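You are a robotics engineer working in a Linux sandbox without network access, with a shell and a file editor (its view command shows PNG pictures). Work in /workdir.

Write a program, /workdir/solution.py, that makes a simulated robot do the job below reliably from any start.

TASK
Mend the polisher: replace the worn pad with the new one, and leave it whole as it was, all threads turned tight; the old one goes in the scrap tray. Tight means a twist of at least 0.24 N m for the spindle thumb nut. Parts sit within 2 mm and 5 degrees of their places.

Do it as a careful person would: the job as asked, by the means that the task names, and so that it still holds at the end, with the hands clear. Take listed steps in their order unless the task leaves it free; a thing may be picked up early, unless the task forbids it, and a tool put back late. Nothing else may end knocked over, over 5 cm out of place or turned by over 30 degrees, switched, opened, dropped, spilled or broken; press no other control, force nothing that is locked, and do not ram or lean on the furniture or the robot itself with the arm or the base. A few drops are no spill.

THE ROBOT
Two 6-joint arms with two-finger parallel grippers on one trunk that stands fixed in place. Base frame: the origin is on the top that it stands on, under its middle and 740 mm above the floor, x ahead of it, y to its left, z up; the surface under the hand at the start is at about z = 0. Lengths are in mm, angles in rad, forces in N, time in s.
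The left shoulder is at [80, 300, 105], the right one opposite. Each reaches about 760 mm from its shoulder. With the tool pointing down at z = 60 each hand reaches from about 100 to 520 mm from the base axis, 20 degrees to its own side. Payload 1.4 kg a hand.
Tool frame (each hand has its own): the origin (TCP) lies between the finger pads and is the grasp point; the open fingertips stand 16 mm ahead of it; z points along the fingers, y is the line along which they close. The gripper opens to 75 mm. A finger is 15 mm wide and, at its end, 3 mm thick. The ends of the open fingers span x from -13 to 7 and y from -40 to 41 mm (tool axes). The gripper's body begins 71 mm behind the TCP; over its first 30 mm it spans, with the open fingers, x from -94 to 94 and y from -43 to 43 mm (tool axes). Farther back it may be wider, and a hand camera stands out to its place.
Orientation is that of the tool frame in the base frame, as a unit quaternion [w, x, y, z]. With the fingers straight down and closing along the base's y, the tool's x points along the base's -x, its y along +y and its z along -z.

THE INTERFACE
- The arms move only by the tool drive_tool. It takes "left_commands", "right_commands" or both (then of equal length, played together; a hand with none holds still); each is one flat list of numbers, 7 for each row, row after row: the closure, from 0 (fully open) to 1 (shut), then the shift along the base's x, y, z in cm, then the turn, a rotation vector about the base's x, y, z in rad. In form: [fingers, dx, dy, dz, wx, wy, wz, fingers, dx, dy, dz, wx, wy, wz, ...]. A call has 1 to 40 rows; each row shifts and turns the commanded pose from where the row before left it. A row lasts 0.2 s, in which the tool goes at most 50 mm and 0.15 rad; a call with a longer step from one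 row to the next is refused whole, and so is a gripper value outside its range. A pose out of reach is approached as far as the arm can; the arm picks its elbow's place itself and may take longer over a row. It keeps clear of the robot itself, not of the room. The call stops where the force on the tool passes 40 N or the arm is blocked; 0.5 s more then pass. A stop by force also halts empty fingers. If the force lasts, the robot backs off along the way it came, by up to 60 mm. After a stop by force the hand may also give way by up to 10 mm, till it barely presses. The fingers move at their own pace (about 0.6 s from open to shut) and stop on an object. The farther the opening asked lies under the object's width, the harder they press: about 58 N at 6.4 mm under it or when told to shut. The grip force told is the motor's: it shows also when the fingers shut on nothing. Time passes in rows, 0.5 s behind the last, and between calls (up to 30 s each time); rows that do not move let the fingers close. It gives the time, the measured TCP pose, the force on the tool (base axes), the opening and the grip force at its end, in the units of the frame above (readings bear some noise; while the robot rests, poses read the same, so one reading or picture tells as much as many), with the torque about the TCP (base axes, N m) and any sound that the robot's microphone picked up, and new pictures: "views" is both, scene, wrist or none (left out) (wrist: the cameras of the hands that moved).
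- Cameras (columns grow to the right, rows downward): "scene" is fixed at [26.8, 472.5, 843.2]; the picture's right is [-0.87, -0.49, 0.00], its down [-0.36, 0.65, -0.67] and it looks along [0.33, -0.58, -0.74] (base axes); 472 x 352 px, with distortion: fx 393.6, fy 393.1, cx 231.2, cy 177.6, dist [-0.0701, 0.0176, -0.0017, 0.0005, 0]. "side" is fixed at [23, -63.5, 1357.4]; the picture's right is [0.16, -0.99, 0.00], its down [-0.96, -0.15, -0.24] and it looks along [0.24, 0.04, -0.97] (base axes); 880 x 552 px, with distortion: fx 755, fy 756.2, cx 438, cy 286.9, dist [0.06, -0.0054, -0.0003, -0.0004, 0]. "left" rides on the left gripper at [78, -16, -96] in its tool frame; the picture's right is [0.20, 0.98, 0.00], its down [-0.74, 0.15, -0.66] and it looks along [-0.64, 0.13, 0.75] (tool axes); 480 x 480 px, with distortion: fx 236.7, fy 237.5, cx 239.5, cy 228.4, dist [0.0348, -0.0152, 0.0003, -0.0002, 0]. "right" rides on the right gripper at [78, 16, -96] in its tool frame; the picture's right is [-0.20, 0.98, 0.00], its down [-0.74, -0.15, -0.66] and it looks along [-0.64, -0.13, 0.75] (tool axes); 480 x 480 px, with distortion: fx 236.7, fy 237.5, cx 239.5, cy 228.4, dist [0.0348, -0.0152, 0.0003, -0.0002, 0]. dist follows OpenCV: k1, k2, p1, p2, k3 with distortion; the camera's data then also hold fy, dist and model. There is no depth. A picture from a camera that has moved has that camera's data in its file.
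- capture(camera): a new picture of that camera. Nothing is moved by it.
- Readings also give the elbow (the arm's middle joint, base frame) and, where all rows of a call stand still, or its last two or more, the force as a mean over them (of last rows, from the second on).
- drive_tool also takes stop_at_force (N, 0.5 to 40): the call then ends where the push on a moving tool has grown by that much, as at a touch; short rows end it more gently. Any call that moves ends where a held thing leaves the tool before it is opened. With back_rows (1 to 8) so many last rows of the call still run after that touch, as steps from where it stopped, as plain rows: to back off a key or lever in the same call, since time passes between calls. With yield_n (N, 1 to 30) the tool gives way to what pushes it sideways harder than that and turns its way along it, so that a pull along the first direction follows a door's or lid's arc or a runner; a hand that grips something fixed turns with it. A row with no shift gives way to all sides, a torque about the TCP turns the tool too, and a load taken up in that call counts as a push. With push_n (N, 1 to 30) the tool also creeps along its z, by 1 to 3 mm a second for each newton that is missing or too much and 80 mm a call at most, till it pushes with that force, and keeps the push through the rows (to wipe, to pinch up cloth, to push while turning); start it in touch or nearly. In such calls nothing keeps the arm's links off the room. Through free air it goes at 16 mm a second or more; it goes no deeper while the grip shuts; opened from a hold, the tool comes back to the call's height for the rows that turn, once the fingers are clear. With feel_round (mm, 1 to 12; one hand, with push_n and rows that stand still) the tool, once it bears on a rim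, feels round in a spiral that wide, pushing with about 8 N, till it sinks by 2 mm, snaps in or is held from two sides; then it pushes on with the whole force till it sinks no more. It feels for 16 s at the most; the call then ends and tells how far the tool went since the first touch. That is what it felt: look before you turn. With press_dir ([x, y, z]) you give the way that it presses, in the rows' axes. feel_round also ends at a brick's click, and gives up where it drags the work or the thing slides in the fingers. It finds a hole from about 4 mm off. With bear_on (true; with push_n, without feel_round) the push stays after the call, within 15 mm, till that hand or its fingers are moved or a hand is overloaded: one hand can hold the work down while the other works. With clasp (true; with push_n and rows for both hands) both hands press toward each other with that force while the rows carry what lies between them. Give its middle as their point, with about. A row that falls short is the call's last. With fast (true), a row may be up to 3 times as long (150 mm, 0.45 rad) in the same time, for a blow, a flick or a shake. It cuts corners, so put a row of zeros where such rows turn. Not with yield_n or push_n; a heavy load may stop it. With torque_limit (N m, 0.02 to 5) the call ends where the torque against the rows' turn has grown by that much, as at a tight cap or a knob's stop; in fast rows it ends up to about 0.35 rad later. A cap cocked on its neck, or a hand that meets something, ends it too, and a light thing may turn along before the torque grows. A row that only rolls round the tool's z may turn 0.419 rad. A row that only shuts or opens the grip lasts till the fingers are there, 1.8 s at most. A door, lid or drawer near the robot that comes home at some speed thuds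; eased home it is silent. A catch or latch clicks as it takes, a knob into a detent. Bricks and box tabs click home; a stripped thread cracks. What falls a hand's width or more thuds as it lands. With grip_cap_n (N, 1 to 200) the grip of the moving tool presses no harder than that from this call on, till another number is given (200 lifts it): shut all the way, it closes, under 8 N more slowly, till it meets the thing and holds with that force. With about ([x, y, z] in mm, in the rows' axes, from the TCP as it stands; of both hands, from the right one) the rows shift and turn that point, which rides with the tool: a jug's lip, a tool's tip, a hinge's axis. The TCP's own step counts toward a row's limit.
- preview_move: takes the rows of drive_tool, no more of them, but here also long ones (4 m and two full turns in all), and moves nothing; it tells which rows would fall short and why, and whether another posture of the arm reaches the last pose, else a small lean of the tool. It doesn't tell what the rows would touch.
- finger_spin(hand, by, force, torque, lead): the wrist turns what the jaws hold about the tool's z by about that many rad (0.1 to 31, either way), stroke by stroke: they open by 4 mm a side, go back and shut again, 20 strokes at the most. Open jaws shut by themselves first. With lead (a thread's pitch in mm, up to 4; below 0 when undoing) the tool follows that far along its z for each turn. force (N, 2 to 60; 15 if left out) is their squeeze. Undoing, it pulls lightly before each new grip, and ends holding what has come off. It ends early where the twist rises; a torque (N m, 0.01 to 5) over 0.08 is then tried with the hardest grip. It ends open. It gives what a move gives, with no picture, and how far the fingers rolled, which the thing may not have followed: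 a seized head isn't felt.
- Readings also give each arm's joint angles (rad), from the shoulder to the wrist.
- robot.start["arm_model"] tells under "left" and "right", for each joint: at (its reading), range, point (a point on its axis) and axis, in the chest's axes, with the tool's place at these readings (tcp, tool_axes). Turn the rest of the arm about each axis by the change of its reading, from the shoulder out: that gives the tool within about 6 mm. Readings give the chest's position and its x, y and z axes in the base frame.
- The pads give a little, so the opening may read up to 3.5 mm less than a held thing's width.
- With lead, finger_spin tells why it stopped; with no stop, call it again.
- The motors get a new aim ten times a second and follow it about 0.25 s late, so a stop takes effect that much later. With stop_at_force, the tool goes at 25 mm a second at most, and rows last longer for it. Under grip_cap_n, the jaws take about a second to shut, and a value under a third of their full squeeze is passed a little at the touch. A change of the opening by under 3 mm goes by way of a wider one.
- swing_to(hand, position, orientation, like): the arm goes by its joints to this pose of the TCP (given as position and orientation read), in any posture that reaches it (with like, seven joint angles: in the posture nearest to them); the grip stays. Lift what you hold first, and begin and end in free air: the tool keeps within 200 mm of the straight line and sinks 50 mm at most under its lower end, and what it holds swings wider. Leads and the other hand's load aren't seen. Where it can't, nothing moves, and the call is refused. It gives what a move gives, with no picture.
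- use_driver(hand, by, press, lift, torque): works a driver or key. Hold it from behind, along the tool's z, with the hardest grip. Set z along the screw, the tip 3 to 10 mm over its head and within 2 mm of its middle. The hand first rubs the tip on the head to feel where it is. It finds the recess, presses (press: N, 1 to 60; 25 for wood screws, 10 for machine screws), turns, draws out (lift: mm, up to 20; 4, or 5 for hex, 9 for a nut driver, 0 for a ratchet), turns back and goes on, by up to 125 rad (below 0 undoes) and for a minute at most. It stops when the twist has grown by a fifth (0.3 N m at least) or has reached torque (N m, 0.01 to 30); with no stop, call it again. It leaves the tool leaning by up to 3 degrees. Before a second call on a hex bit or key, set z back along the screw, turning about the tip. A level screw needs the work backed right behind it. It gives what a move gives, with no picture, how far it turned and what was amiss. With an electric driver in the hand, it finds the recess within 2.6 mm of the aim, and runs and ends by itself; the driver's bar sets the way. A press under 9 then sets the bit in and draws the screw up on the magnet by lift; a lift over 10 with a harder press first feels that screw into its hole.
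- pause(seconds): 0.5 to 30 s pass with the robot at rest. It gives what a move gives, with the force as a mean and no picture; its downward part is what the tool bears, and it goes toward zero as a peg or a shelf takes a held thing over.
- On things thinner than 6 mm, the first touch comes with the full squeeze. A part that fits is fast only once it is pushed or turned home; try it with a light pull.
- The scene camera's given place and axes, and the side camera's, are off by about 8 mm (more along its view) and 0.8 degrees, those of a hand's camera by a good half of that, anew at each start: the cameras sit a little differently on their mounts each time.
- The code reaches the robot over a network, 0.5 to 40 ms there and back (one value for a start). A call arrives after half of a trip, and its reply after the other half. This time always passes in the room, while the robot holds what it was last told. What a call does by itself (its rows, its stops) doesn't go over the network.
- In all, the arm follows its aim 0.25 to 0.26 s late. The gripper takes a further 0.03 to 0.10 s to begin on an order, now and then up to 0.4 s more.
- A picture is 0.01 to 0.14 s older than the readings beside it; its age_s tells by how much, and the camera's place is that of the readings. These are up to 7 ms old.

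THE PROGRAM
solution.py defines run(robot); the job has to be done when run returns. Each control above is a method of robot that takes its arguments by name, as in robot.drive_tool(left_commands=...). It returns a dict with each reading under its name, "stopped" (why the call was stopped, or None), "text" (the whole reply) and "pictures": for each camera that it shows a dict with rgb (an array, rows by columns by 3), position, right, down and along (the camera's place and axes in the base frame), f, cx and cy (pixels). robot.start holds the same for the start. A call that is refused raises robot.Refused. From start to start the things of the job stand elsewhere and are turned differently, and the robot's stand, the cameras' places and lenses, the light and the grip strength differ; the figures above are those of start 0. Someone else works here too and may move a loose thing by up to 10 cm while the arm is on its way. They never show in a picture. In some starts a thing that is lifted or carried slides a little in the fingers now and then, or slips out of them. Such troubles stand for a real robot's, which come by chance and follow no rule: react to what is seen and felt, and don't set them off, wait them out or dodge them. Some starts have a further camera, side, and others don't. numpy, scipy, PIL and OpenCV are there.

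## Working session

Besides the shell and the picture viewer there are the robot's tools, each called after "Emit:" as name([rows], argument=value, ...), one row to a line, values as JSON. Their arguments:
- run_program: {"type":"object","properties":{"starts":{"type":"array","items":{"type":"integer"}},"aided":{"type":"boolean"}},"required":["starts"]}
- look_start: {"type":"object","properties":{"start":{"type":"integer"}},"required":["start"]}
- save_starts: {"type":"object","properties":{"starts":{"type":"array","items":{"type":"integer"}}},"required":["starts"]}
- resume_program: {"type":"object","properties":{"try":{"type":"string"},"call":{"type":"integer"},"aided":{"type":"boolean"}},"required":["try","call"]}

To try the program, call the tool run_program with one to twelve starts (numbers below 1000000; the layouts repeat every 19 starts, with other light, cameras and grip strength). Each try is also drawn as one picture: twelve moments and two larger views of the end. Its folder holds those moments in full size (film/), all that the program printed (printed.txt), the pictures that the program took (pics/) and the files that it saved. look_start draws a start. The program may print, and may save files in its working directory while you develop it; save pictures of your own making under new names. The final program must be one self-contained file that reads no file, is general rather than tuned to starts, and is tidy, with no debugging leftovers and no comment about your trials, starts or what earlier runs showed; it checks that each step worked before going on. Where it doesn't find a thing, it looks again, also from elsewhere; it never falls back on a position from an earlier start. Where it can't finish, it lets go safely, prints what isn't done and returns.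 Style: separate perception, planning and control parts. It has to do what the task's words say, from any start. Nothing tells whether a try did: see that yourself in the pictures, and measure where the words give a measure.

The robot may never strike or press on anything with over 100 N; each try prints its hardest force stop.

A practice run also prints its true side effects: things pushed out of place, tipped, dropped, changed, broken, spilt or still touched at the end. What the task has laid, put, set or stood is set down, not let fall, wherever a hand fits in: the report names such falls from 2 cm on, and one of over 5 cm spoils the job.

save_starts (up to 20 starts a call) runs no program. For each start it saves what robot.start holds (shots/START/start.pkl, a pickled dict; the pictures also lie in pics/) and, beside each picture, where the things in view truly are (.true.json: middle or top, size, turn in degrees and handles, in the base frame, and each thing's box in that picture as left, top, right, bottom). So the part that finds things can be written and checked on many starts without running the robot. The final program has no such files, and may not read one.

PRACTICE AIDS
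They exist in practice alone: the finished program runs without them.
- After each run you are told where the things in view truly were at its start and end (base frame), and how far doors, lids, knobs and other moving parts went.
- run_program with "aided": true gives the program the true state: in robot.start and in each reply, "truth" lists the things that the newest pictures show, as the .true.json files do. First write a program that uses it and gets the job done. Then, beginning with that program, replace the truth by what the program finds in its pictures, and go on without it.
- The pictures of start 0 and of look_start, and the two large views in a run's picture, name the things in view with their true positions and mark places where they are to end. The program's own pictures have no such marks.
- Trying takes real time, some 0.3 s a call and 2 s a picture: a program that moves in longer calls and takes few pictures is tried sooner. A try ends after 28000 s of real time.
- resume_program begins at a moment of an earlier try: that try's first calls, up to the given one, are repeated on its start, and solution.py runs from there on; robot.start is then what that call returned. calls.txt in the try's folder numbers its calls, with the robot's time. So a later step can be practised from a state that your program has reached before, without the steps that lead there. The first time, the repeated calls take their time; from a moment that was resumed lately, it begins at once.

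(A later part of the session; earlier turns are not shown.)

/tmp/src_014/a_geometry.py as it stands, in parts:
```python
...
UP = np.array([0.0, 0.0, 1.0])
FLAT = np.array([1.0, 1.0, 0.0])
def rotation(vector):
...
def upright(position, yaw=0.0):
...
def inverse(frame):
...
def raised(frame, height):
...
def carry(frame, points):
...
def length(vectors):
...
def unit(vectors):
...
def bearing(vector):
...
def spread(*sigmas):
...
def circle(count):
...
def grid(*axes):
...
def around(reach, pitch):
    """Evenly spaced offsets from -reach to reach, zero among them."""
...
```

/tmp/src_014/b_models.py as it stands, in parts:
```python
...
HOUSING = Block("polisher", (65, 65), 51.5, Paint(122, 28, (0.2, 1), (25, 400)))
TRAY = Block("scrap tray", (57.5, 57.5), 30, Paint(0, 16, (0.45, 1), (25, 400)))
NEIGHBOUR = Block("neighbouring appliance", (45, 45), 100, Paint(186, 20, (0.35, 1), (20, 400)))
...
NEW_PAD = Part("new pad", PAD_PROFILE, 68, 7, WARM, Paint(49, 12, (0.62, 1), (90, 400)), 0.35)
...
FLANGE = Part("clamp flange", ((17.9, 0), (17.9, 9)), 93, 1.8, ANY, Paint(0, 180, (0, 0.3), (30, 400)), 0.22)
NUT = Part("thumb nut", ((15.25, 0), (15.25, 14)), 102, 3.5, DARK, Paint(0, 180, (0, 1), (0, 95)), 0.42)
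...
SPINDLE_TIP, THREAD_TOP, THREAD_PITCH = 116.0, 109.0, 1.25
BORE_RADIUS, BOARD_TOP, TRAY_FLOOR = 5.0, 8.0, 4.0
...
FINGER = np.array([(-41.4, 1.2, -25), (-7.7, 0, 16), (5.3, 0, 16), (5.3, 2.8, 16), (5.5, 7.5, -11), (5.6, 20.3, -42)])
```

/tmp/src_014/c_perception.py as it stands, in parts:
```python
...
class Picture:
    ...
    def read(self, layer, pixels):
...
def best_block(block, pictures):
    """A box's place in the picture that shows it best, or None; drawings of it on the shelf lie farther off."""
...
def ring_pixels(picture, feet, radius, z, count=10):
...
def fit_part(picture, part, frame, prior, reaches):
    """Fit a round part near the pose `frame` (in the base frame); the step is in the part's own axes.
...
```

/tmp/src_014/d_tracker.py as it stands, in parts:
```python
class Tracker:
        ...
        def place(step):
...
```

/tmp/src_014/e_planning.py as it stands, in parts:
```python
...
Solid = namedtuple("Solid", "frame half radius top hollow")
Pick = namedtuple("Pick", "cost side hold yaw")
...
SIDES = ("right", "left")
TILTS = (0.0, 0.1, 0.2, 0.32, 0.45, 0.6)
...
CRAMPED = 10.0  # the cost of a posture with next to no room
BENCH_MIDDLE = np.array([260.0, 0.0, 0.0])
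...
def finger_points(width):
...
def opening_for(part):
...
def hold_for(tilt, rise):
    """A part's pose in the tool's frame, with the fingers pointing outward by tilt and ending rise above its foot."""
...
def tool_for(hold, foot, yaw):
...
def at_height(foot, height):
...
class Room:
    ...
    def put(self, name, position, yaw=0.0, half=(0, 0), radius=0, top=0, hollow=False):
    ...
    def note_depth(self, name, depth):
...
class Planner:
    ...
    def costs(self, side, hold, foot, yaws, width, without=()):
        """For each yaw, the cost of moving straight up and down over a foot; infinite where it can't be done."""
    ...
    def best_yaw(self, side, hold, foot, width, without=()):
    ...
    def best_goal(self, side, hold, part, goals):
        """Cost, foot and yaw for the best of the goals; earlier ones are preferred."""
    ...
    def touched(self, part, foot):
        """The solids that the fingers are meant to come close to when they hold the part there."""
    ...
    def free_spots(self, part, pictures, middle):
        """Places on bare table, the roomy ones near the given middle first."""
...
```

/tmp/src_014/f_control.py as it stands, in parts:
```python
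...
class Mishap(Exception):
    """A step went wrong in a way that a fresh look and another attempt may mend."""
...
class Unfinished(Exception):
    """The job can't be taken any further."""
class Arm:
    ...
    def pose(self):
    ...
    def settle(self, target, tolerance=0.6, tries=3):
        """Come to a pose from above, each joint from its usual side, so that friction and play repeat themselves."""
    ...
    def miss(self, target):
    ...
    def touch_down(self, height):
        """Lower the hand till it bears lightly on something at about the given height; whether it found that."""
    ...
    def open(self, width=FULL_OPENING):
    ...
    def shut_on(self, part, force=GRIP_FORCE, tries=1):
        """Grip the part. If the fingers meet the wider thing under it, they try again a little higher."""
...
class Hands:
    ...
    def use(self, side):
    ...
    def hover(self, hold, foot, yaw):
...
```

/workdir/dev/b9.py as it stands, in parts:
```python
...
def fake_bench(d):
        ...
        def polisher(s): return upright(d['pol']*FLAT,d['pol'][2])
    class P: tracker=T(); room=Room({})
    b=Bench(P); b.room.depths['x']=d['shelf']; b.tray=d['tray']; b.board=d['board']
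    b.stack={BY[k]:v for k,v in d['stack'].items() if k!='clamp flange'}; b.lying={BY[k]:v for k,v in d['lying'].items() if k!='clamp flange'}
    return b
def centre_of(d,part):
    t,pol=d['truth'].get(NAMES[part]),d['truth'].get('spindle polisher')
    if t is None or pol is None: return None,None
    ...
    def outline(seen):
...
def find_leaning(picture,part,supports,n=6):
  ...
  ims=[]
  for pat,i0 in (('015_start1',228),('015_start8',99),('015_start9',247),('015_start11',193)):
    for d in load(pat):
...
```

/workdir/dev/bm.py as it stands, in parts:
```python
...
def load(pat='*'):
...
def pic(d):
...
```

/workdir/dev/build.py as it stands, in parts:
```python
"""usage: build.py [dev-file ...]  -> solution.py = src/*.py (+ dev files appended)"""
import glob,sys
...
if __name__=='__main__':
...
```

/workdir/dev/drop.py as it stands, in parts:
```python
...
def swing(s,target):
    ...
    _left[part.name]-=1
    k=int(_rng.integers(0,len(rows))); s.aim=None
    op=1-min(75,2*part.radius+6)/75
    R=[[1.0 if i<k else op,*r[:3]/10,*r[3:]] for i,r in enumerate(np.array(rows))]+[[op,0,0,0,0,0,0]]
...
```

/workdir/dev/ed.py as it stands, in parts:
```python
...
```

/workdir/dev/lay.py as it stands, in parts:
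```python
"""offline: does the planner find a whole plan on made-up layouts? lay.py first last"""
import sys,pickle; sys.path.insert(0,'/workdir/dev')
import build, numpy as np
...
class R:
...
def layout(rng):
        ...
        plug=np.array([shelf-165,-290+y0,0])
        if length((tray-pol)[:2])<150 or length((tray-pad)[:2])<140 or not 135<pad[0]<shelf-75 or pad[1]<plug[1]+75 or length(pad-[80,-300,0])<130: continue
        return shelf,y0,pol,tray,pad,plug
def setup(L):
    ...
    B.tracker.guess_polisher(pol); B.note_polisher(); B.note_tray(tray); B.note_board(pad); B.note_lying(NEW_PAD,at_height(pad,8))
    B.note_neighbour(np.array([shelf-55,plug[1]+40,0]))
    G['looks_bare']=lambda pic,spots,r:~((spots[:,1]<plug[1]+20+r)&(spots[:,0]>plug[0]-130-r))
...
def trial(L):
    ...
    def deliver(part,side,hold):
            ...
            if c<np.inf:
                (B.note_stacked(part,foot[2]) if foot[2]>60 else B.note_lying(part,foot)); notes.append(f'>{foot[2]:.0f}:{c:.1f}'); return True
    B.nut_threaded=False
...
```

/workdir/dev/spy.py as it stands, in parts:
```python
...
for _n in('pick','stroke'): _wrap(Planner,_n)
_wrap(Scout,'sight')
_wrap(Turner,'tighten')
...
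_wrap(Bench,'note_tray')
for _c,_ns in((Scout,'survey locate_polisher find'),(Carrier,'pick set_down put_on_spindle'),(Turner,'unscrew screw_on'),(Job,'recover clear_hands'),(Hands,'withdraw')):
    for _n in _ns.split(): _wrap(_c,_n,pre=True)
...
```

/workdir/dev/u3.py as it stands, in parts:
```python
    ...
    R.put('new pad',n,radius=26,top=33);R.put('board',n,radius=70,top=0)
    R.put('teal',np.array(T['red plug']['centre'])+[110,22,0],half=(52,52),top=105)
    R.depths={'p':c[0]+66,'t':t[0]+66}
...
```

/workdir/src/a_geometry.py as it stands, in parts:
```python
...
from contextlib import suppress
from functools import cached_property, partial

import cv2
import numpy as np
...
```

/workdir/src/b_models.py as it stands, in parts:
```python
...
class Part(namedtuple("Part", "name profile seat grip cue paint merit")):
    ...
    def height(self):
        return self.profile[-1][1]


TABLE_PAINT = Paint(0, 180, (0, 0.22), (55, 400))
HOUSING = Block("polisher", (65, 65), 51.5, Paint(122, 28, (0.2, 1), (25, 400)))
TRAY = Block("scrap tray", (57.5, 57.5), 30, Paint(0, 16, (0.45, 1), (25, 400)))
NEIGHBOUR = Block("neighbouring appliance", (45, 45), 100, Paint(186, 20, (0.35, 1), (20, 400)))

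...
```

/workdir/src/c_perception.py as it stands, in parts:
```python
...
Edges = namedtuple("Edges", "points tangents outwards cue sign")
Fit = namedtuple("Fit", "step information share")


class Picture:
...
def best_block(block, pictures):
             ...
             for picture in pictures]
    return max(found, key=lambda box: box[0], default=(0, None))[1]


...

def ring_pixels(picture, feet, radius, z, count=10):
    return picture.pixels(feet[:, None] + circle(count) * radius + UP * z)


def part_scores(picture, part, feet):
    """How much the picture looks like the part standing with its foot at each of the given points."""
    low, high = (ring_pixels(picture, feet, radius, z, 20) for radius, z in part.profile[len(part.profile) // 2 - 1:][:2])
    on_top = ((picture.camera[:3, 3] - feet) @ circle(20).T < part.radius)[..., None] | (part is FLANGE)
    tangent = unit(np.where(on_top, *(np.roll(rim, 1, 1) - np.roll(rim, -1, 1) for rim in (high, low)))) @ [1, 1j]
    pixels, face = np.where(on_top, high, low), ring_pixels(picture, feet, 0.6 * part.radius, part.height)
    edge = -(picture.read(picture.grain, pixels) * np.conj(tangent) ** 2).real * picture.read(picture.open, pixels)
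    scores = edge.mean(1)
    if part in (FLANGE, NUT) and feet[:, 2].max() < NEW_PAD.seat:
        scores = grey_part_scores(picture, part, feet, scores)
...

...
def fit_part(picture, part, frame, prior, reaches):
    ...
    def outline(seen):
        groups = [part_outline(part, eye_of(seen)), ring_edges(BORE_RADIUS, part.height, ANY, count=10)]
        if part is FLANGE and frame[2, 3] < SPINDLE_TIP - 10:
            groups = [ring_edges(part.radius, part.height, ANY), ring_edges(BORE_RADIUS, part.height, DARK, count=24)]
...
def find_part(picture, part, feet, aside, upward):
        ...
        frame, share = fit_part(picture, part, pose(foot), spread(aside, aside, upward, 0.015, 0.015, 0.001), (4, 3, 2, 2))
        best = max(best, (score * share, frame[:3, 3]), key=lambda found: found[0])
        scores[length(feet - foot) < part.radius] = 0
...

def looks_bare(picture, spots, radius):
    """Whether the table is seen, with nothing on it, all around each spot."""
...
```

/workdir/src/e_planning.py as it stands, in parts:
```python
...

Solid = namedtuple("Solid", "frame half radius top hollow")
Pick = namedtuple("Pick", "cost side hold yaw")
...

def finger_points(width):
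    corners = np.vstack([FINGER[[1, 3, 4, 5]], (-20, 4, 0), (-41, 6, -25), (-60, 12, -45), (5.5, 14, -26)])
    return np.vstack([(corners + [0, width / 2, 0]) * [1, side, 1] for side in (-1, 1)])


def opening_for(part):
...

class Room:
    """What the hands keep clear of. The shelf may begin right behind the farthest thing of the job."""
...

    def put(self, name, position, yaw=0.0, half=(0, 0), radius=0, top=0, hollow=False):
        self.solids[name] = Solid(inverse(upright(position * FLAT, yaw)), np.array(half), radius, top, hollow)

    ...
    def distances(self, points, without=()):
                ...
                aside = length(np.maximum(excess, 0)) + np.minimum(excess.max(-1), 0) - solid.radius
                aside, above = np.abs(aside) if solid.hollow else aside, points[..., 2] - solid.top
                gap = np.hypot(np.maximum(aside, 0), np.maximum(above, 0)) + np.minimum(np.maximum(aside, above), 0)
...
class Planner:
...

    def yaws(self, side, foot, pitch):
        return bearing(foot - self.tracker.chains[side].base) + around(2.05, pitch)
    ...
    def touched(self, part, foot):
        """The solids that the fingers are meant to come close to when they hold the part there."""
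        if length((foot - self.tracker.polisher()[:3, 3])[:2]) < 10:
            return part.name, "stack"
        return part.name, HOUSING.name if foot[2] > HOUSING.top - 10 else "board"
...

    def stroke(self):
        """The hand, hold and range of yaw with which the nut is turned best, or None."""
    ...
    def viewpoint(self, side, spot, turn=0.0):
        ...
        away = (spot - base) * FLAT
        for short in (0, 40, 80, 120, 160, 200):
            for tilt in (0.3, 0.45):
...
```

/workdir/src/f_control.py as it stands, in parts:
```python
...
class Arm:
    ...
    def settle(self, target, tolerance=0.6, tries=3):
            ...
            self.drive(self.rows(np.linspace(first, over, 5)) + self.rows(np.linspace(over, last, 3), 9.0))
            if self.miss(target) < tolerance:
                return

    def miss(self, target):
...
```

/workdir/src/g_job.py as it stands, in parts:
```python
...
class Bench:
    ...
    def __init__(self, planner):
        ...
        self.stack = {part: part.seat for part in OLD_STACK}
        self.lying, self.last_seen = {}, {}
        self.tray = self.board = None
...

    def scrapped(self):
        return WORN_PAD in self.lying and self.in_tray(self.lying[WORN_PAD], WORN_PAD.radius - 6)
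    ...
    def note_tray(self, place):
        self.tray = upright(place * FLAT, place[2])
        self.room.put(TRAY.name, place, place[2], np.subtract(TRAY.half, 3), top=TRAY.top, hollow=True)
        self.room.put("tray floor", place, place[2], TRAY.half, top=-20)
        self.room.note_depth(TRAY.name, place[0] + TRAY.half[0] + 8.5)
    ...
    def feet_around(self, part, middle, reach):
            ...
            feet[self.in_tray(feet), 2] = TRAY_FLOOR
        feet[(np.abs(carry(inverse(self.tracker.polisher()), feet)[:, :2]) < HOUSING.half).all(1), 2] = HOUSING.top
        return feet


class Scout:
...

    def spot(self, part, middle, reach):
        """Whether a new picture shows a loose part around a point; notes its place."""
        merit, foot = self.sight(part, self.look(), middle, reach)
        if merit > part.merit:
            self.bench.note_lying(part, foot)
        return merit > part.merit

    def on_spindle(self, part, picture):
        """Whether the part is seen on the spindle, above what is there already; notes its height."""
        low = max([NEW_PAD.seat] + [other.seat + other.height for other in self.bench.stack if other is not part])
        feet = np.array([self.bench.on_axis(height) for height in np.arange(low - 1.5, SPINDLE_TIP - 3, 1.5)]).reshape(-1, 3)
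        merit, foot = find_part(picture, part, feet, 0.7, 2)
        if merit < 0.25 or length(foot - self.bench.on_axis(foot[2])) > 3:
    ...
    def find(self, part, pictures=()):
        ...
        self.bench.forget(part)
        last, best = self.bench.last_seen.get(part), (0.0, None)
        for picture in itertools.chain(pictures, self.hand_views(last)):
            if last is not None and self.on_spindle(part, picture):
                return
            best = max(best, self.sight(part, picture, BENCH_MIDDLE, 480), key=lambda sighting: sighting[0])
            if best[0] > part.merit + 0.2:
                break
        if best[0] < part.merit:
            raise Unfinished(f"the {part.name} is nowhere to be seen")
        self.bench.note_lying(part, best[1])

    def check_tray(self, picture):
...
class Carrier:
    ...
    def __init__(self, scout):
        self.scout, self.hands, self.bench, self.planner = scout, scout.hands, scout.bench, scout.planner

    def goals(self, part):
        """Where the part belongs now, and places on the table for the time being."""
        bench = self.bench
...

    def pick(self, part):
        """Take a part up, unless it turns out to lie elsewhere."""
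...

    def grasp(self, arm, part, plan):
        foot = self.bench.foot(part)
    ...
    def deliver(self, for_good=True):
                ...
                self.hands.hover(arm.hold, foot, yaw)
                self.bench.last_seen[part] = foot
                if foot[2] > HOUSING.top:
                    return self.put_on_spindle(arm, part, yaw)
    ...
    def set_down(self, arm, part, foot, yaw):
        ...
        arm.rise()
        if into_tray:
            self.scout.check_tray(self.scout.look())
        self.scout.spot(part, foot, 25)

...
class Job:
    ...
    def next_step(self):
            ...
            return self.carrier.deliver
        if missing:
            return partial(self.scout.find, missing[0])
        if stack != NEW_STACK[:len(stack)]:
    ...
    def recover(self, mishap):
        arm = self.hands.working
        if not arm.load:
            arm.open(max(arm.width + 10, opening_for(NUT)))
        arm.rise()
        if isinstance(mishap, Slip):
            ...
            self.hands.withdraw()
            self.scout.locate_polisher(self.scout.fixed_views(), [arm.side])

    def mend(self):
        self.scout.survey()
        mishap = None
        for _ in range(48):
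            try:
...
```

View /tmp/m.png

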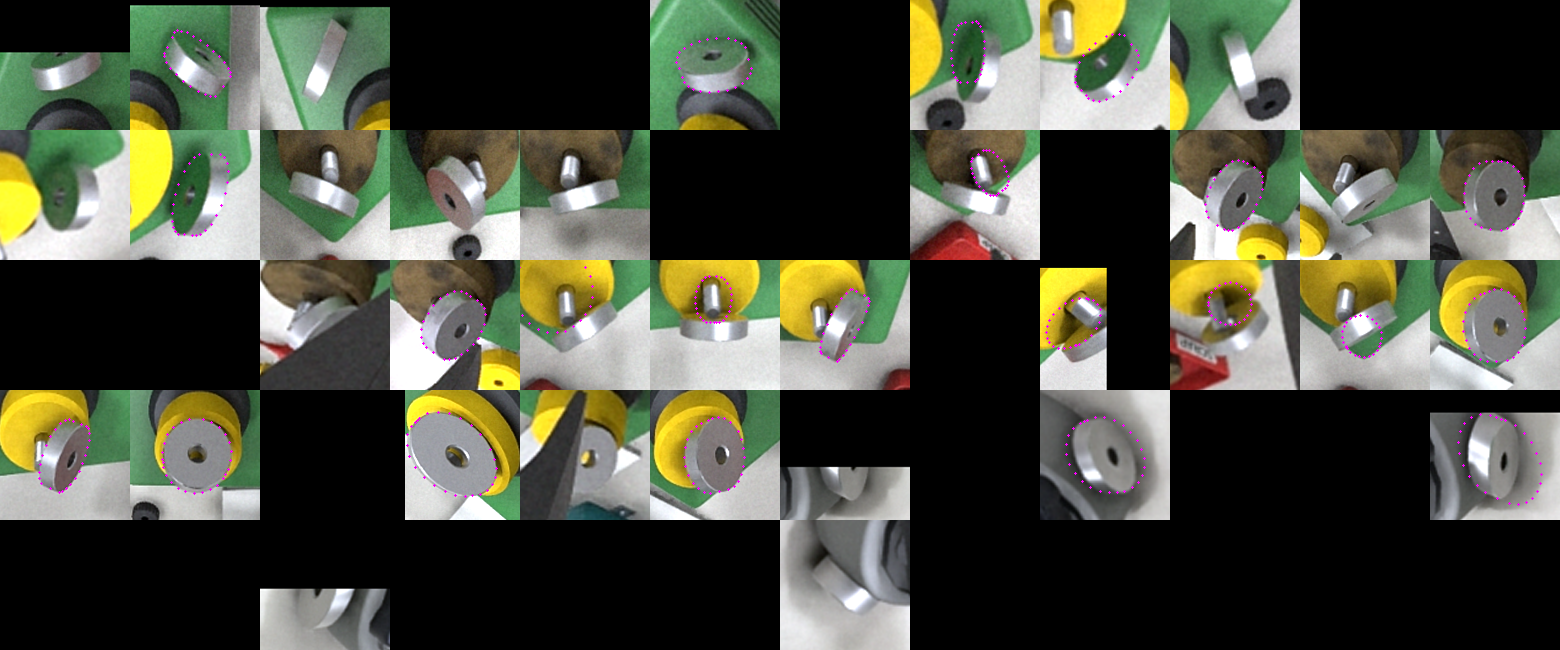

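```bash
cd /workdir; python - <<'E'
import sys; sys.path.insert(0,'dev')
from ed import sub
# ---- perception
sub('c','''def part_scores(picture, part, feet):
    """How much the picture looks like the part standing with its foot at each of the given points."""
    low, high = (ring_pixels(picture, feet, radius, z, 20) for radius, z in part.profile[len(part.profile) // 2 - 1:][:2])
    on_top = ((picture.camera[:3, 3] - feet) @ circle(20).T < part.radius)[..., None] | (part is FLANGE)
    tangent = unit(np.where(on_top, *(np.roll(rim, 1, 1) - np.roll(rim, -1, 1) for rim in (high, low)))) @ [1, 1j]
    pixels, face = np.where(on_top, high, low), ring_pixels(picture, feet, 0.6 * part.radius, part.height)
    edge = -(picture.read(picture.grain, pixels) * np.conj(tangent) ** 2).real * picture.read(picture.open, pixels)
    scores = edge.mean(1)
''','''def rim_scores(picture, part, feet, axes=np.eye(3)):
    """How well edges run along the part's lower and upper rim, point by point, and where its side is in view."""
    scores = []
    for radius, z in part.profile[len(part.profile) // 2 - 1:][:2]:
        pixels = picture.pixels(feet[:, None] + (circle(20) * radius + UP * z) @ axes.T)
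        tangent = unit(np.roll(pixels, 1, 1) - np.roll(pixels, -1, 1)) @ [1, 1j]
        along = -(picture.read(picture.grain, pixels) * np.conj(tangent) ** 2).real
        scores.append(along * picture.read(picture.open, pixels))
    return *scores, (picture.camera[:3, 3] - feet) @ axes @ circle(20).T >= part.radius


def part_scores(picture, part, feet):
    """How much the picture looks like the part standing with its foot at each of the given points."""
    lower, upper, side_seen = rim_scores(picture, part, feet)
    scores = np.where(side_seen & (part is not FLANGE), lower, upper).mean(1)
    face = ring_pixels(picture, feet, 0.6 * part.radius, part.height)
''')
sub('c','''def ring_pixels(picture, feet, radius, z, count=10):
    return picture.pixels(feet[:, None] + circle(count) * radius + UP * z)''','''def ring_pixels(picture, feet, radius, z):
    return picture.pixels(feet[:, None] + circle(10) * radius + UP * z)''')
sub('c','if part is FLANGE and frame[2, 3] < SPINDLE_TIP - 10:','if part is FLANGE and frame[2, 3] < SPINDLE_TIP - 10 and frame[2, 2] > 0.9:')
sub('c','''def looks_bare(''','''def find_leaning(picture, part, supports):
    """Merit and pose of the part if it leans or stands on its edge over one of the given points."""
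    candidates = []
    for tilt, heading in grid([1.05, np.pi / 2], np.arange(24) * np.pi / 12):
        axes = rotation(UP * heading) @ rotation([0, tilt, 0])
        feet = supports + UP * part.radius * np.sin(tilt) - FLAT * axes[:, 2] * part.height / 2
        facing = unit(picture.camera[:3, 3] - feet) @ axes[:, 2] > 0.2
        feet = feet[facing & (picture.read(picture.open, picture.pixels(feet)) > 0)]
        if len(feet):
            lower, upper, side_seen = rim_scores(picture, part, feet, axes)
            scores = (upper + lower * side_seen).sum(1) / (1 + side_seen).sum(1)
            candidates.append((scores.max(), pose(feet[scores.argmax()], axes)))
    best = (0.0, None)
    for score, frame in sorted(candidates, key=merit_of)[-6:]:
        frame, share = fit_part(picture, part, frame, spread(3, 3, 3, 0.2, 0.2, 0.001), (4, 3, 2, 2))
        best = max(best, (score * share, frame), key=merit_of)
    return best


def agreed_pose(part, sightings):
    """The pose that two of the sightings (merit, pose) agree on, or None."""
    best = (0.8, None)
    for (merit, frame), (other_merit, other) in itertools.permutations(sightings, 2):
        if merit >= other_merit > 0.3 and abs(frame[:3, 2] @ other[:3, 2]) > 0.95:
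            if length(part.middle(frame) - part.middle(other)) < 10:
                best = max(best, (merit + other_merit, frame), key=merit_of)
    return best[1]


def looks_bare(''')
sub('c','''Fit = namedtuple("Fit", "step information share")
''','''Fit = namedtuple("Fit", "step information share")
merit_of = itemgetter(0)  # sightings are pairs of merit and place
''')
sub('c','best = max(best, (score * share, frame[:3, 3]), key=lambda found: found[0])','best = max(best, (score * share, frame[:3, 3]), key=merit_of)')
sub('c','return max(found, key=lambda box: box[0], default=(0, None))[1]','return max(found, key=merit_of, default=(0, None))[1]')
sub('a','from functools import cached_property, partial\n','from functools import cached_property, partial\nfrom operator import itemgetter\n')
sub('b','''        return self.profile[-1][1]
''','''        return self.profile[-1][1]

    def middle(self, frame):
        return carry(frame, UP * self.height / 2)
''')
# ---- planning
sub('e','"frame half radius top hollow"','"frame half radius top wall"')
sub('e','''top=0, hollow=False):
        self.solids[name] = Solid(inverse(upright(position * FLAT, yaw)), np.array(half), radius, top, hollow)''','''top=0, wall=0):
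        """A rounded box that stands on the table; with wall, only a band that far to each side of its outline."""
        self.solids[name] = Solid(inverse(upright(position * FLAT, yaw)), np.array(half), radius, top, wall)''')
sub('e','aside, above = np.abs(aside) if solid.hollow else aside,','aside, above = np.abs(aside) - solid.wall if solid.wall else aside,')
sub('e','''def finger_points(width):
    corners = np.vstack([FINGER[[1, 3, 4, 5]], (-20, 4, 0), (-41, 6, -25), (-60, 12, -45), (5.5, 14, -26)])
    return np.vstack([(corners + [0, width / 2, 0]) * [1, side, 1] for side in (-1, 1)])''','''def finger_points(width):
    """Points on the open fingers and on the way that their tips take in closing."""
    corners = np.vstack([FINGER[[1, 3, 4, 5]], (-20, 4, 0), (-41, 6, -25), (-60, 12, -45), (5.5, 14, -26)])
    between = FINGER[2] + grid([0], np.linspace(-0.37, 0.37, 7) * width, [0])
    return np.vstack([between] + [(corners + [0, width / 2, 0]) * [1, side, 1] for side in (-1, 1)])''')
sub('e','[:2]) < 10:\n            return part.name, "stack"','[:2]) < 30:\n            return part.name, "stack"')
sub('e','for short in (0, 40, 80, 120, 160, 200):','for short in (0, 40, 80, 120, 160, 200, -40, -80, -120):')
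sub('e','''    def stroke(self):''','''    def tip_over(self, part, frame):
        """How to take a leaning part by its level diameter, and the hold that then brings it nearest to lying flat."""
        foot, axis, rise = leaning_foot(part, frame), frame[:3, 2], part.radius - 8
        best = (Pick(np.inf, None, None, None), None)
        for side, tilt, turn, new_tilt in itertools.product(SIDES, TILTS, (0, np.pi), (TILTS[0], TILTS[-1])):
            hold, yaw = hold_for(tilt, rise), bearing(axis) + turn
            flatness = abs(np.cos(np.arccos(axis[2]) + np.cos(turn) * (tilt - new_tilt)))
            cost = tilt + 12 * max(0.55 - flatness, 0)
            if cost < best[0].cost:
                cost += self.costs(side, hold, foot, [yaw], opening_for(part), self.touched(part, foot))[0]
                best = (Pick(cost, side, hold, yaw), hold_for(new_tilt, rise)) if cost < best[0].cost else best
        return best

    def stroke(self):''')
sub('e','''class Room:''','''def leaning_foot(part, frame):
    """About where the lowest point of a leaning part is, taken right under its middle."""
    return part.middle(frame) - UP * part.radius


class Room:''')
# ---- control
sub('f','''            if self.miss(target) < tolerance:
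                return
''','''            if self.pose[2, 3] - target[2, 3] > 7:
                self.aim = target
                raise Mishap(f"something is in the way of the {self.side} hand")
            if self.miss(target) < tolerance:
                return
''')
# ---- job
sub('g','self.lying, self.last_seen = {}, {}','self.lying, self.leaning, self.last_seen = {}, {}, {}')
sub('g','''        self.tray = upright(place * FLAT, place[2])
        self.room.put(TRAY.name, place, place[2], np.subtract(TRAY.half, 3), top=TRAY.top, hollow=True)
''','''        for part, foot in list(self.lying.items()):
            if self.tray is not None and self.in_tray(foot):
                self.note_lying(part, foot + (place - self.tray[:3, 3]) * FLAT)
        self.tray = upright(place * FLAT, place[2])
        self.room.put(TRAY.name, place, place[2], np.subtract(TRAY.half, 2), top=TRAY.top, wall=4)
''')
sub('g','''        feet[(np.abs(carry(inverse(self.tracker.polisher()), feet)[:, :2]) < HOUSING.half).all(1), 2] = HOUSING.top
        return feet
''','''        overhang = (np.abs(carry(inverse(self.tracker.polisher()), feet)[:, :2]) - HOUSING.half).max(1)
        feet[overhang < 6, 2] = HOUSING.top
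        return feet

    def supports_around(self, part, middle, reach):
        """Points over which a part could lean: those on which it could stand, and those beside the spindle."""
        beside = grid(around(22, 2), around(22, 2), [0])
        return np.vstack([self.feet_around(part, middle, reach), self.on_axis(self.stack_top()) + beside[length(beside) > 8]])
''')
sub('g','''    def scrapped(self):''','''    def stack_top(self, without=None):
        return max([NEW_PAD.seat] + [part.seat + part.height for part in self.stack if part is not without])

    def scrapped(self):''')
sub('g','''        low = max([NEW_PAD.seat] + [other.seat + other.height for other in self.bench.stack if other is not part])
        feet = np.array([self.bench.on_axis(height) for height in np.arange(low - 1.5, SPINDLE_TIP - 3, 1.5)]).reshape(-1, 3)
''','''        feet = self.bench.on_axis(0) + grid([0], [0], np.arange(self.bench.stack_top(part) - 1.5, SPINDLE_TIP - 3, 1.5))
''')
sub('g','''        """Whether a new picture shows a loose part around a point; notes its place."""
        merit, foot = self.sight(part, self.look(), middle, reach)
        if merit > part.merit:
            self.bench.note_lying(part, foot)
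        return merit > part.merit
''','''        """Whether a new picture shows a loose part around a point; notes its place, and the tray's if that is near."""
        picture = self.look()
        tray = best_block(TRAY, [picture]) if length((middle - self.bench.tray[:3, 3]) * FLAT) < reach + 90 else None
        if tray is not None:
            self.bench.note_tray(tray)
        merit, foot = self.sight(part, picture, middle, reach)
        if merit > part.merit:
            self.bench.note_lying(part, foot)
        return merit > part.merit
''')
sub('g','''        last, best = self.bench.last_seen.get(part), (0.0, None)
        for picture in itertools.chain(pictures, self.hand_views(last)):
            if last is not None and self.on_spindle(part, picture):
                return
            best = max(best, self.sight(part, picture, BENCH_MIDDLE, 480), key=lambda sighting: sighting[0])
            if best[0] > part.merit + 0.2:
                break
        if best[0] < part.merit:
            raise Unfinished(f"the {part.name} is nowhere to be seen")
        self.bench.note_lying(part, best[1])
''','''        last, best, seen = self.bench.last_seen.get(part), (0.0, None), []
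        for picture in itertools.chain(pictures, self.hand_views(last)):
            if last is not None and self.on_spindle(part, picture):
                return
            best = max(best, self.sight(part, picture, BENCH_MIDDLE, 480), key=merit_of)
            if best[0] > part.merit + 0.2:
                return self.bench.note_lying(part, best[1])
            seen.append(picture)
        frame = None if last is None else self.sight_leaning(part, seen, last)
        if frame is not None:
            self.bench.leaning[part] = frame
        elif best[0] > part.merit:
            self.bench.note_lying(part, best[1])
        else:
            raise Unfinished(f"the {part.name} is nowhere to be seen")
''')
sub('g','''    def spot(self, part, middle, reach):''','''    def sight_leaning(self, part, pictures, middle):
        """The pose in which two of the pictures show a part leaning near a point, or None."""
        supports = self.bench.supports_around(part, middle, 180)
        return agreed_pose(part, [find_leaning(picture, part, supports) for picture in pictures])

    def spot(self, part, middle, reach):''')
a=open('src/g_job.py').read()
i=a.index('    def pick(self, part):'); j=a.index('    def grasp(')
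a=a[:i]+'''    def plan(self, part):
        """How to take a part: for where it belongs, or for a stop on the table if that leaves much more room."""
        source, (goals, spots) = self.bench.foot(part), self.goals(part)
        direct = self.planner.pick(part, source, goals)
        if direct and length(source - self.parked.get(part, np.inf)) < 30:
            return direct
        return self.planner.pick(part, source, spots, direct.cost - 6 if direct else np.inf) or direct

    def reach(self, part, plan, foot):
        """Bring the planned hand over a part, open."""
        if plan is None:
            raise Unfinished(f"no hand can get at the {part.name}")
        arm = self.hands.use(plan.side)
        arm.rise()
        arm.open(opening_for(part))
        self.hands.hover(plan.hold, foot, plan.yaw)
        return arm

    def pick(self, part):
        """Take a part up, unless it turns out to lie elsewhere."""
        bench, plan = self.bench, self.plan(part)
        arm = self.reach(part, plan, bench.foot(part))
        if part in bench.stack:
            self.scout.look(needs_polisher=True)
        elif not self.approach(arm, part, plan):
            return
        foot = bench.foot(part)
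        by_touch = part.height < 20 and foot[2] < 20
        arm.settle(raised(tool_for(plan.hold, foot, plan.yaw), 4 * by_touch), tolerance=1.2)
        if by_touch and arm.touch_down(foot[2]):
            bench.note_lying(part, at_height(foot, arm.lowest))
        self.grasp(arm, part, plan)

    def approach(self, arm, part, plan):
        """Come down over a loose part, looking on the way; whether the plan still suits what is seen."""
        planned = self.bench.foot(part)

        def suits():
            foot = self.bench.foot(part)
            cost = self.planner.cost(plan.side, plan.hold, part, foot, plan.yaw)
            return length((foot - planned) * FLAT) < 15 and cost < plan.cost + 2

        seen = self.scout.spot(part, planned, 125)
        if seen and suits():
            arm.settle(raised(tool_for(plan.hold, self.bench.foot(part), plan.yaw), part.height + 6), tries=1)
            if not self.scout.spot(part, planned, 60):
                arm.rise()
                seen = self.scout.spot(part, planned, 125)
        if not seen:
            self.bench.forget(part)
        return seen and suits()

    def lay_flat(self, part):
        """Take a part that leans or stands on its edge, and set it on the table so that it tips onto its face."""
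        frame = self.bench.leaning.pop(part)
        plan, tipping_hold = self.planner.tip_over(part, frame)
        arm = self.reach(part, plan, leaning_foot(part, frame))
        seen, share = fit_part(self.scout.look(), part, frame, spread(4, 4, 4, 0.1, 0.1, 0.001), (6, 4, 3, 2, 2))
        arm.settle(tool_for(plan.hold, leaning_foot(part, seen if share > 0.65 else frame), plan.yaw), tolerance=1.2)
        if not arm.shut_on(part):
            raise Mishap(f"the fingers didn't close on the {part.name}")
        arm.load, arm.hold = part, tipping_hold
        self.deliver(for_good=False)

'''+a[j:]
open('src/g_job.py','w').write(a)
sub('e','''    def yaws(self, side, foot, pitch):''','''    def cost(self, side, hold, part, foot, yaw):
        """The cost of taking a part from a place."""
        return self.costs(side, hold, foot, [yaw], opening_for(part), self.touched(part, foot))[0]

    def yaws(self, side, foot, pitch):''')
sub('e','''        best = (Pick(np.inf, None, None, None), None)
        for side, tilt, turn,''','''        best, least = (None, None), np.inf
        for side, tilt, turn,''')
sub('e','''            if cost < best[0].cost:
                cost += self.costs(side, hold, foot, [yaw], opening_for(part), self.touched(part, foot))[0]
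                best = (Pick(cost, side, hold, yaw), hold_for(new_tilt, rise)) if cost < best[0].cost else best
''','''            cost += self.cost(side, hold, part, foot, yaw) if cost < least else 0
            if cost < least:
                best, least = (Pick(cost, side, hold, yaw), hold_for(new_tilt, rise)), cost
''')
sub('g','''scout.hands, scout.bench, scout.planner

    def goals''','''scout.hands, scout.bench, scout.planner
        self.parked = {}

    def goals''')
sub('g','''                self.bench.last_seen[part] = foot
''','''                self.bench.last_seen[part] = self.parked[part] = foot
''')
sub('g','''        if into_tray:
            self.scout.check_tray(self.scout.look())
        self.scout.spot(part, foot, 25)''','''        self.scout.spot(part, foot, 25)''')
sub('g','''        if missing:
''','''        if bench.leaning:
            return partial(self.carrier.lay_flat, next(iter(bench.leaning)))
        if missing:
''')
sub('g','''        if not arm.load:
            arm.open(max(arm.width + 10, opening_for(NUT)))
''','''        if not arm.load and arm.closure == 1:
            arm.open(max(arm.width + 10, opening_for(NUT)))
''')
sub('g','''[arm.side])

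    def mend''','''[arm.side])
        elif arm.load:
            self.carrier.deliver(for_good=False)

    def mend''')
E
sed -i 's/or length((tray-pad)\[:2\])<140/or length((tray-pad)[:2])<140 or length(pad-[shelf-65,plug[1]+35,0])<112 or length(pol*FLAT-[shelf-65,plug[1]+35,0])<150/; s/np.array(\[shelf-55,plug\[1\]+40,0\])/np.array([shelf-65,plug[1]+35,0])/; s/B.note_lying(part,foot)); notes/B.note_lying(part,foot)); C.parked[part]=foot; notes/' dev/lay.py
(timeout 560 python dev/lay.py 0 100 > /tmp/l1.txt 2>&1 &  timeout 560 python dev/lay.py 100 200 > /tmp/l2.txt 2>&1; wait); cat /tmp/l1.txt /tmp/l2.txt | wc -l;  cat /tmp/l1.txt /tmp/l2.txt | grep -v 'ok$'
```

```text
200
30 ok 345 [187.  -9.] -0.0 [272. 182.] [ 147. -167.] stroke 4.0 >0:13.3 clal0.6 >0:0.2 worl2.4 >4:1.8 newr0.7 >68:0.0 clal0.9 >93:0.0 thur13.2CRAMP >102:0.4
77 ok 345 [177.  31.] -0.2 [265. 210.] [261. -93.] stroke 4.0 >0:0.8 clar0.8 >0:0.1 worl2.6 >4:1.0 newr13.2CRAMP >68:0.2 clar0.8 >93:0.0 thul0.8 >102:0.0
108 ok 395 [161. -45.] 0.3 [307. 114.] [ 215. -212.] stroke 4.0 >0:12.7 clal0.7 >0:0.2 worl2.4 >4:1.7 newr1.4 >68:0.3 clal0.7 >93:0.0 thur12.8CRAMP >102:0.2
127 ok 445 [ 214. -105.] 0.1 [365.  60.] [ 357. -230.] stroke 4.0 >0:0.6 clar0.7 >0:0.6 worl2.5 >4:0.9 newr13.6CRAMP >68:0.0 clar0.5 >93:0.1 thur0.5 >102:0.0
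176 NO PICK new pad 395 [271.   9.] -0.7 [216. 190.] [ 311. -131.] stroke 1.9 >0:0.2 clal1.7 >0:0.0 worr2.5 >4:0.7
```

```bash
cd /workdir; cat > /tmp/q.py <<'E'
import sys; sys.path.insert(0,'/workdir/dev')
from rp import *
for r in ('012_start1','012_start2','012_start5','012_start7','012_start12','013_start30','013_start35','013_start37','013_start38'):
    G,job=replay(r,26,old=True); R=job.bench.room
    T={t['name']:t.get('centre') for t in log(r)[0][2]['truth']}
    n=R.solids.get('neighbouring appliance'); off=job.bench.on_axis(0)[:2]-T['spindle polisher'][:2]
    print(r,None if n is None else G['inverse'](n.frame)[:2,3]-off,T['red plug'],'shelf true',T['red plug'][0]+165,'est',round(R.shelf-off[0]))
E
python /tmp/q.py; cat > /tmp/q2.py <<'E'
import sys; sys.path.insert(0,'/workdir/dev')
from lay import *
np.set_printoptions(precision=1)
for i in (30,108):
    job=setup(layout(np.random.default_rng(i))); B=job.bench;P=job.hands.planner
    st=P.stroke(); B.forget(NUT); g,sp=job.carrier.goals(NUT)
    print(st.side,[(s[:2].tolist(),round(P.best_yaw(st.side,st.hold,s,40)[0],1)) for s in sp])
E
python /tmp/q2.py
```

```text
012_start1 [ 335.4  -267.32] [230.0, -290.0, 7.0] shelf true 395.0 est 386
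012_start2 [ 341.52 -258.66] [230.0, -290.0, 7.0] shelf true 395.0 est 381
012_start5 [ 431.47 -260.65] [330.0, -290.0, 7.0] shelf true 495.0 est 479
012_start7 [ 383.9  -369.58] [280.0, -390.0, 7.0] shelf true 445.0 est 436
012_start12 [ 484.87 -312.47] [380.0, -340.0, 7.0] shelf true 545.0 est 539
013_start30 [ 294.65 -166.76] [180.0, -190.0, 7.0] shelf true 345.0 est 351
013_start35 [ 431.5  -265.12] [330.0, -290.0, 7.0] shelf true 495.0 est 483
013_start37 [ 332.67 -264.  ] [230.0, -290.0, 7.0] shelf true 395.0 est 394
013_start38 [ 484.51 -210.45] [380.0, -240.0, 7.0] shelf true 545.0 est 545
right [([150.0, 120.0], np.float64(inf)), ([195.0, 105.0], np.float64(inf)), ([105.0, 120.0], np.float64(inf)), ([75.0, 90.0], np.float64(inf)), ([285.0, -15.0], np.float64(inf)), ([270.0, -120.0], np.float64(12.8)), ([75.0, -75.0], np.float64(inf)), ([285.0, -60.0], np.float64(inf)), ([90.0, 45.0], np.float64(inf)), ([60.0, 135.0], np.float64(inf)), ([285.0, 60.0], np.float64(inf)), ([150.0, 165.0], np.float64(inf)), ([255.0, -165.0], np.float64(12.3)), ([225.0, 315.0], np.float64(inf)), ([225.0, 270.0], np.float64(inf)), ([270.0, 330.0], np.float64(inf)), ([210.0, 360.0], np.float64(inf)), ([255.0, 375.0], np.float64(inf)), ([195.0, 405.0], np.float64(inf)), ([240.0, 420.0], np.float64(inf))]
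right [([135.0, 90.0], np.float64(inf)), ([300.0, -45.0], np.float64(12.6)), ([270.0, 0.0], np.float64(12.6)), ([90.0, 90.0], np.float64(13.4)), ([60.0, -120.0], np.float64(12.8)), ([300.0, -105.0], np.float64(12.4)), ([60.0, -75.0], np.float64(inf)), ([90.0, 45.0], np.float64(inf)), ([180.0, 75.0], np.float64(12.2)), ([165.0, 120.0], np.float64(inf)), ([120.0, 135.0], np.float64(inf)), ([240.0, 45.0], np.float64(12.8)), ([60.0, 120.0], np.float64(inf)), ([165.0, 165.0], np.float64(inf)), ([315.0, -150.0], np.float64(inf)), ([195.0, 195.0], np.float64(inf)), ([210.0, 150.0], np.float64(inf)), ([225.0, 225.0], np.float64(inf)), ([240.0, 180.0], np.float64(inf)), ([255.0, 255.0], np.float64(inf))]
```

```bash
cd /workdir; python - <<'E'
import sys; sys.path.insert(0,'dev')
from ed import sub
sub('e','''    def stroke(self):
        """The hand, hold and range of yaw with which the nut is turned best, or None."""''','''    def stroke(self, spots):
        """The hand, hold and range of yaw with which the nut is turned best, or None.

        A hold with which the nut can also be laid on one of the spots is preferred.
        """''')
sub('e','''        return min(options, key=lambda option: option.cost, default=None)
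''','''        options.sort(key=lambda option: option.cost)
        roomy = (option for option in options if self.best_goal(option.side, option.hold, NUT, spots)[0] < CRAMPED)
        return next(itertools.chain(roomy, options), None)
''')
sub('g','''    def reach(self, direction):''','''    def reach(self, direction, spots=()):''')
sub('g','self.planner.stroke()','self.planner.stroke(spots)')
sub('g','self.reach(1)','self.reach(1, self.planner.free_spots(NUT, self.scout.overviews, bench.on_axis(0)))')
sub('g','''NEIGHBOUR.top + 5)
''','''NEIGHBOUR.top + 5)
        self.room.note_depth(NEIGHBOUR.name, place[0] + NEIGHBOUR.half[0])
''')
sub('g','''radius=70, top=BOARD_TOP)
''','''radius=70, top=BOARD_TOP)
        self.room.note_depth("board", middle[0] + 45)
''')
E
sed -i 's/st=P.stroke()/st=P.stroke(P.free_spots(NUT,[None],B.on_axis(0)))/; s/shelf-65,plug\[1\]+35/shelf-60,plug[1]+28/g' dev/lay.py
(timeout 560 python dev/lay.py 0 200 > /tmp/l1.txt 2>&1 &  timeout 560 python dev/lay.py 200 400 > /tmp/l2.txt 2>&1; wait); cat /tmp/l1.txt /tmp/l2.txt | wc -l;  cat /tmp/l1.txt /tmp/l2.txt | grep -v 'ok$'
```

```text
211
77 ok 345 [177.  31.] -0.2 [265. 210.] [261. -93.] stroke 4.0 >0:0.8 clar0.8 >0:0.1 worl2.6 >4:1.0 newr13.2CRAMP >68:0.2 clar0.8 >93:0.0 thul0.8 >102:0.0
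210 ok 445 [215. 227.] 0.6 [365. 210.] [277.  93.] stroke 1.3 >0:0.2 clal0.6 >0:0.2 worl1.0 >0:0.6 worl14.7CRAMP >4:13.4 newl0.7 >68:0.3 clal0.5 >93:0.3 thul0.6 >102:0.4
```

```bash
cd /workdir
python - <<'E'
s=open('/workdir/dev/drop.py').read()
s=s.replace("k=int(_rng.integers(0,len(rows))); s.aim=None","k=int(_rng.integers(0,len(rows))); s.aim=None\n    if _rng.random()<0.7: k=max(0,len(rows)-int(_rng.integers(1,5))) if to_spindle else int(_rng.integers(1,3))")
open('/workdir/dev/drop.py','w').write(s)
s=open('/workdir/dev/spy.py').read()
s=s.replace("(Carrier,'pick set_down put_on_spindle')","(Carrier,'pick lay_flat set_down put_on_spindle')").replace("_wrap(Scout,'sight')","_wrap(Scout,'sight'); _wrap(Scout,'sight_leaning'); _wrap(Planner,'tip_over')")
open('/workdir/dev/spy.py','w').write(s)
E
python dev/build.py spy drop; sed -i 's/for _ in range(48):/for _ in range(120):/' solution.py; cat > /tmp/q.py <<'E'
import sys; sys.path.insert(0,'/workdir/dev')
from b9 import *
import b9,bm
from rp import *
for pat,i0 in (('015_start1',228),('015_start8',99),('015_start9',247),('015_start11',193)):
    D=[d for d in load(pat) if d['i']>=i0]; b=fake_bench(D[0]); t0=time.time()
    sup=b.supports_around(FLANGE,D[0]['last']['clamp flange'],180)
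    F=agreed_pose(FLANGE,[bm.find_leaning(pic(d),FLANGE,sup) for d in D])
    c=[centre_of(d,FLANGE)[0] for d in D]; c=[x for x in c if x is not None][0]
    print(pat,None if F is None else (FLANGE.middle(F)-c,F[:3,2]),round(time.time()-t0))
    if F is not None:
        G,job=replay(pat,26,old=False); P=job.hands.planner; P.tracker.state[:3]=D[0]['pol']; job.bench.note_polisher()
        pl,h=P.tip_over(G['FLANGE'],F); print(pl and (pl.cost,pl.side,np.arccos(-pl.hold[2,2]),pl.yaw,np.arccos(-h[2,2])))
E
python /tmp/q.py
```

```text
015_start1 (array([-0.44, -0.32, -0.1 ]), array([-0.75,  0.66,  0.  ])) 73
(np.float64(0.7590558668098631), 'left', np.float64(0.6), np.float64(5.561762744318529), np.float64(0.0))
015_start8 (array([ 1.39, -0.18,  0.61]), array([0.79, 0.34, 0.51])) 79
(np.float64(0.14458995102703737), 'right', np.float64(0.0), np.float64(0.4081251634382191), np.float64(0.6))
015_start9 (array([ 0.78, -0.4 ,  0.99]), array([0.03, 0.8 , 0.59])) 85
(np.float64(0.27065407599292235), 'right', np.float64(0.2), np.float64(1.5383344981662306), np.float64(0.6))
015_start11 None 73
```

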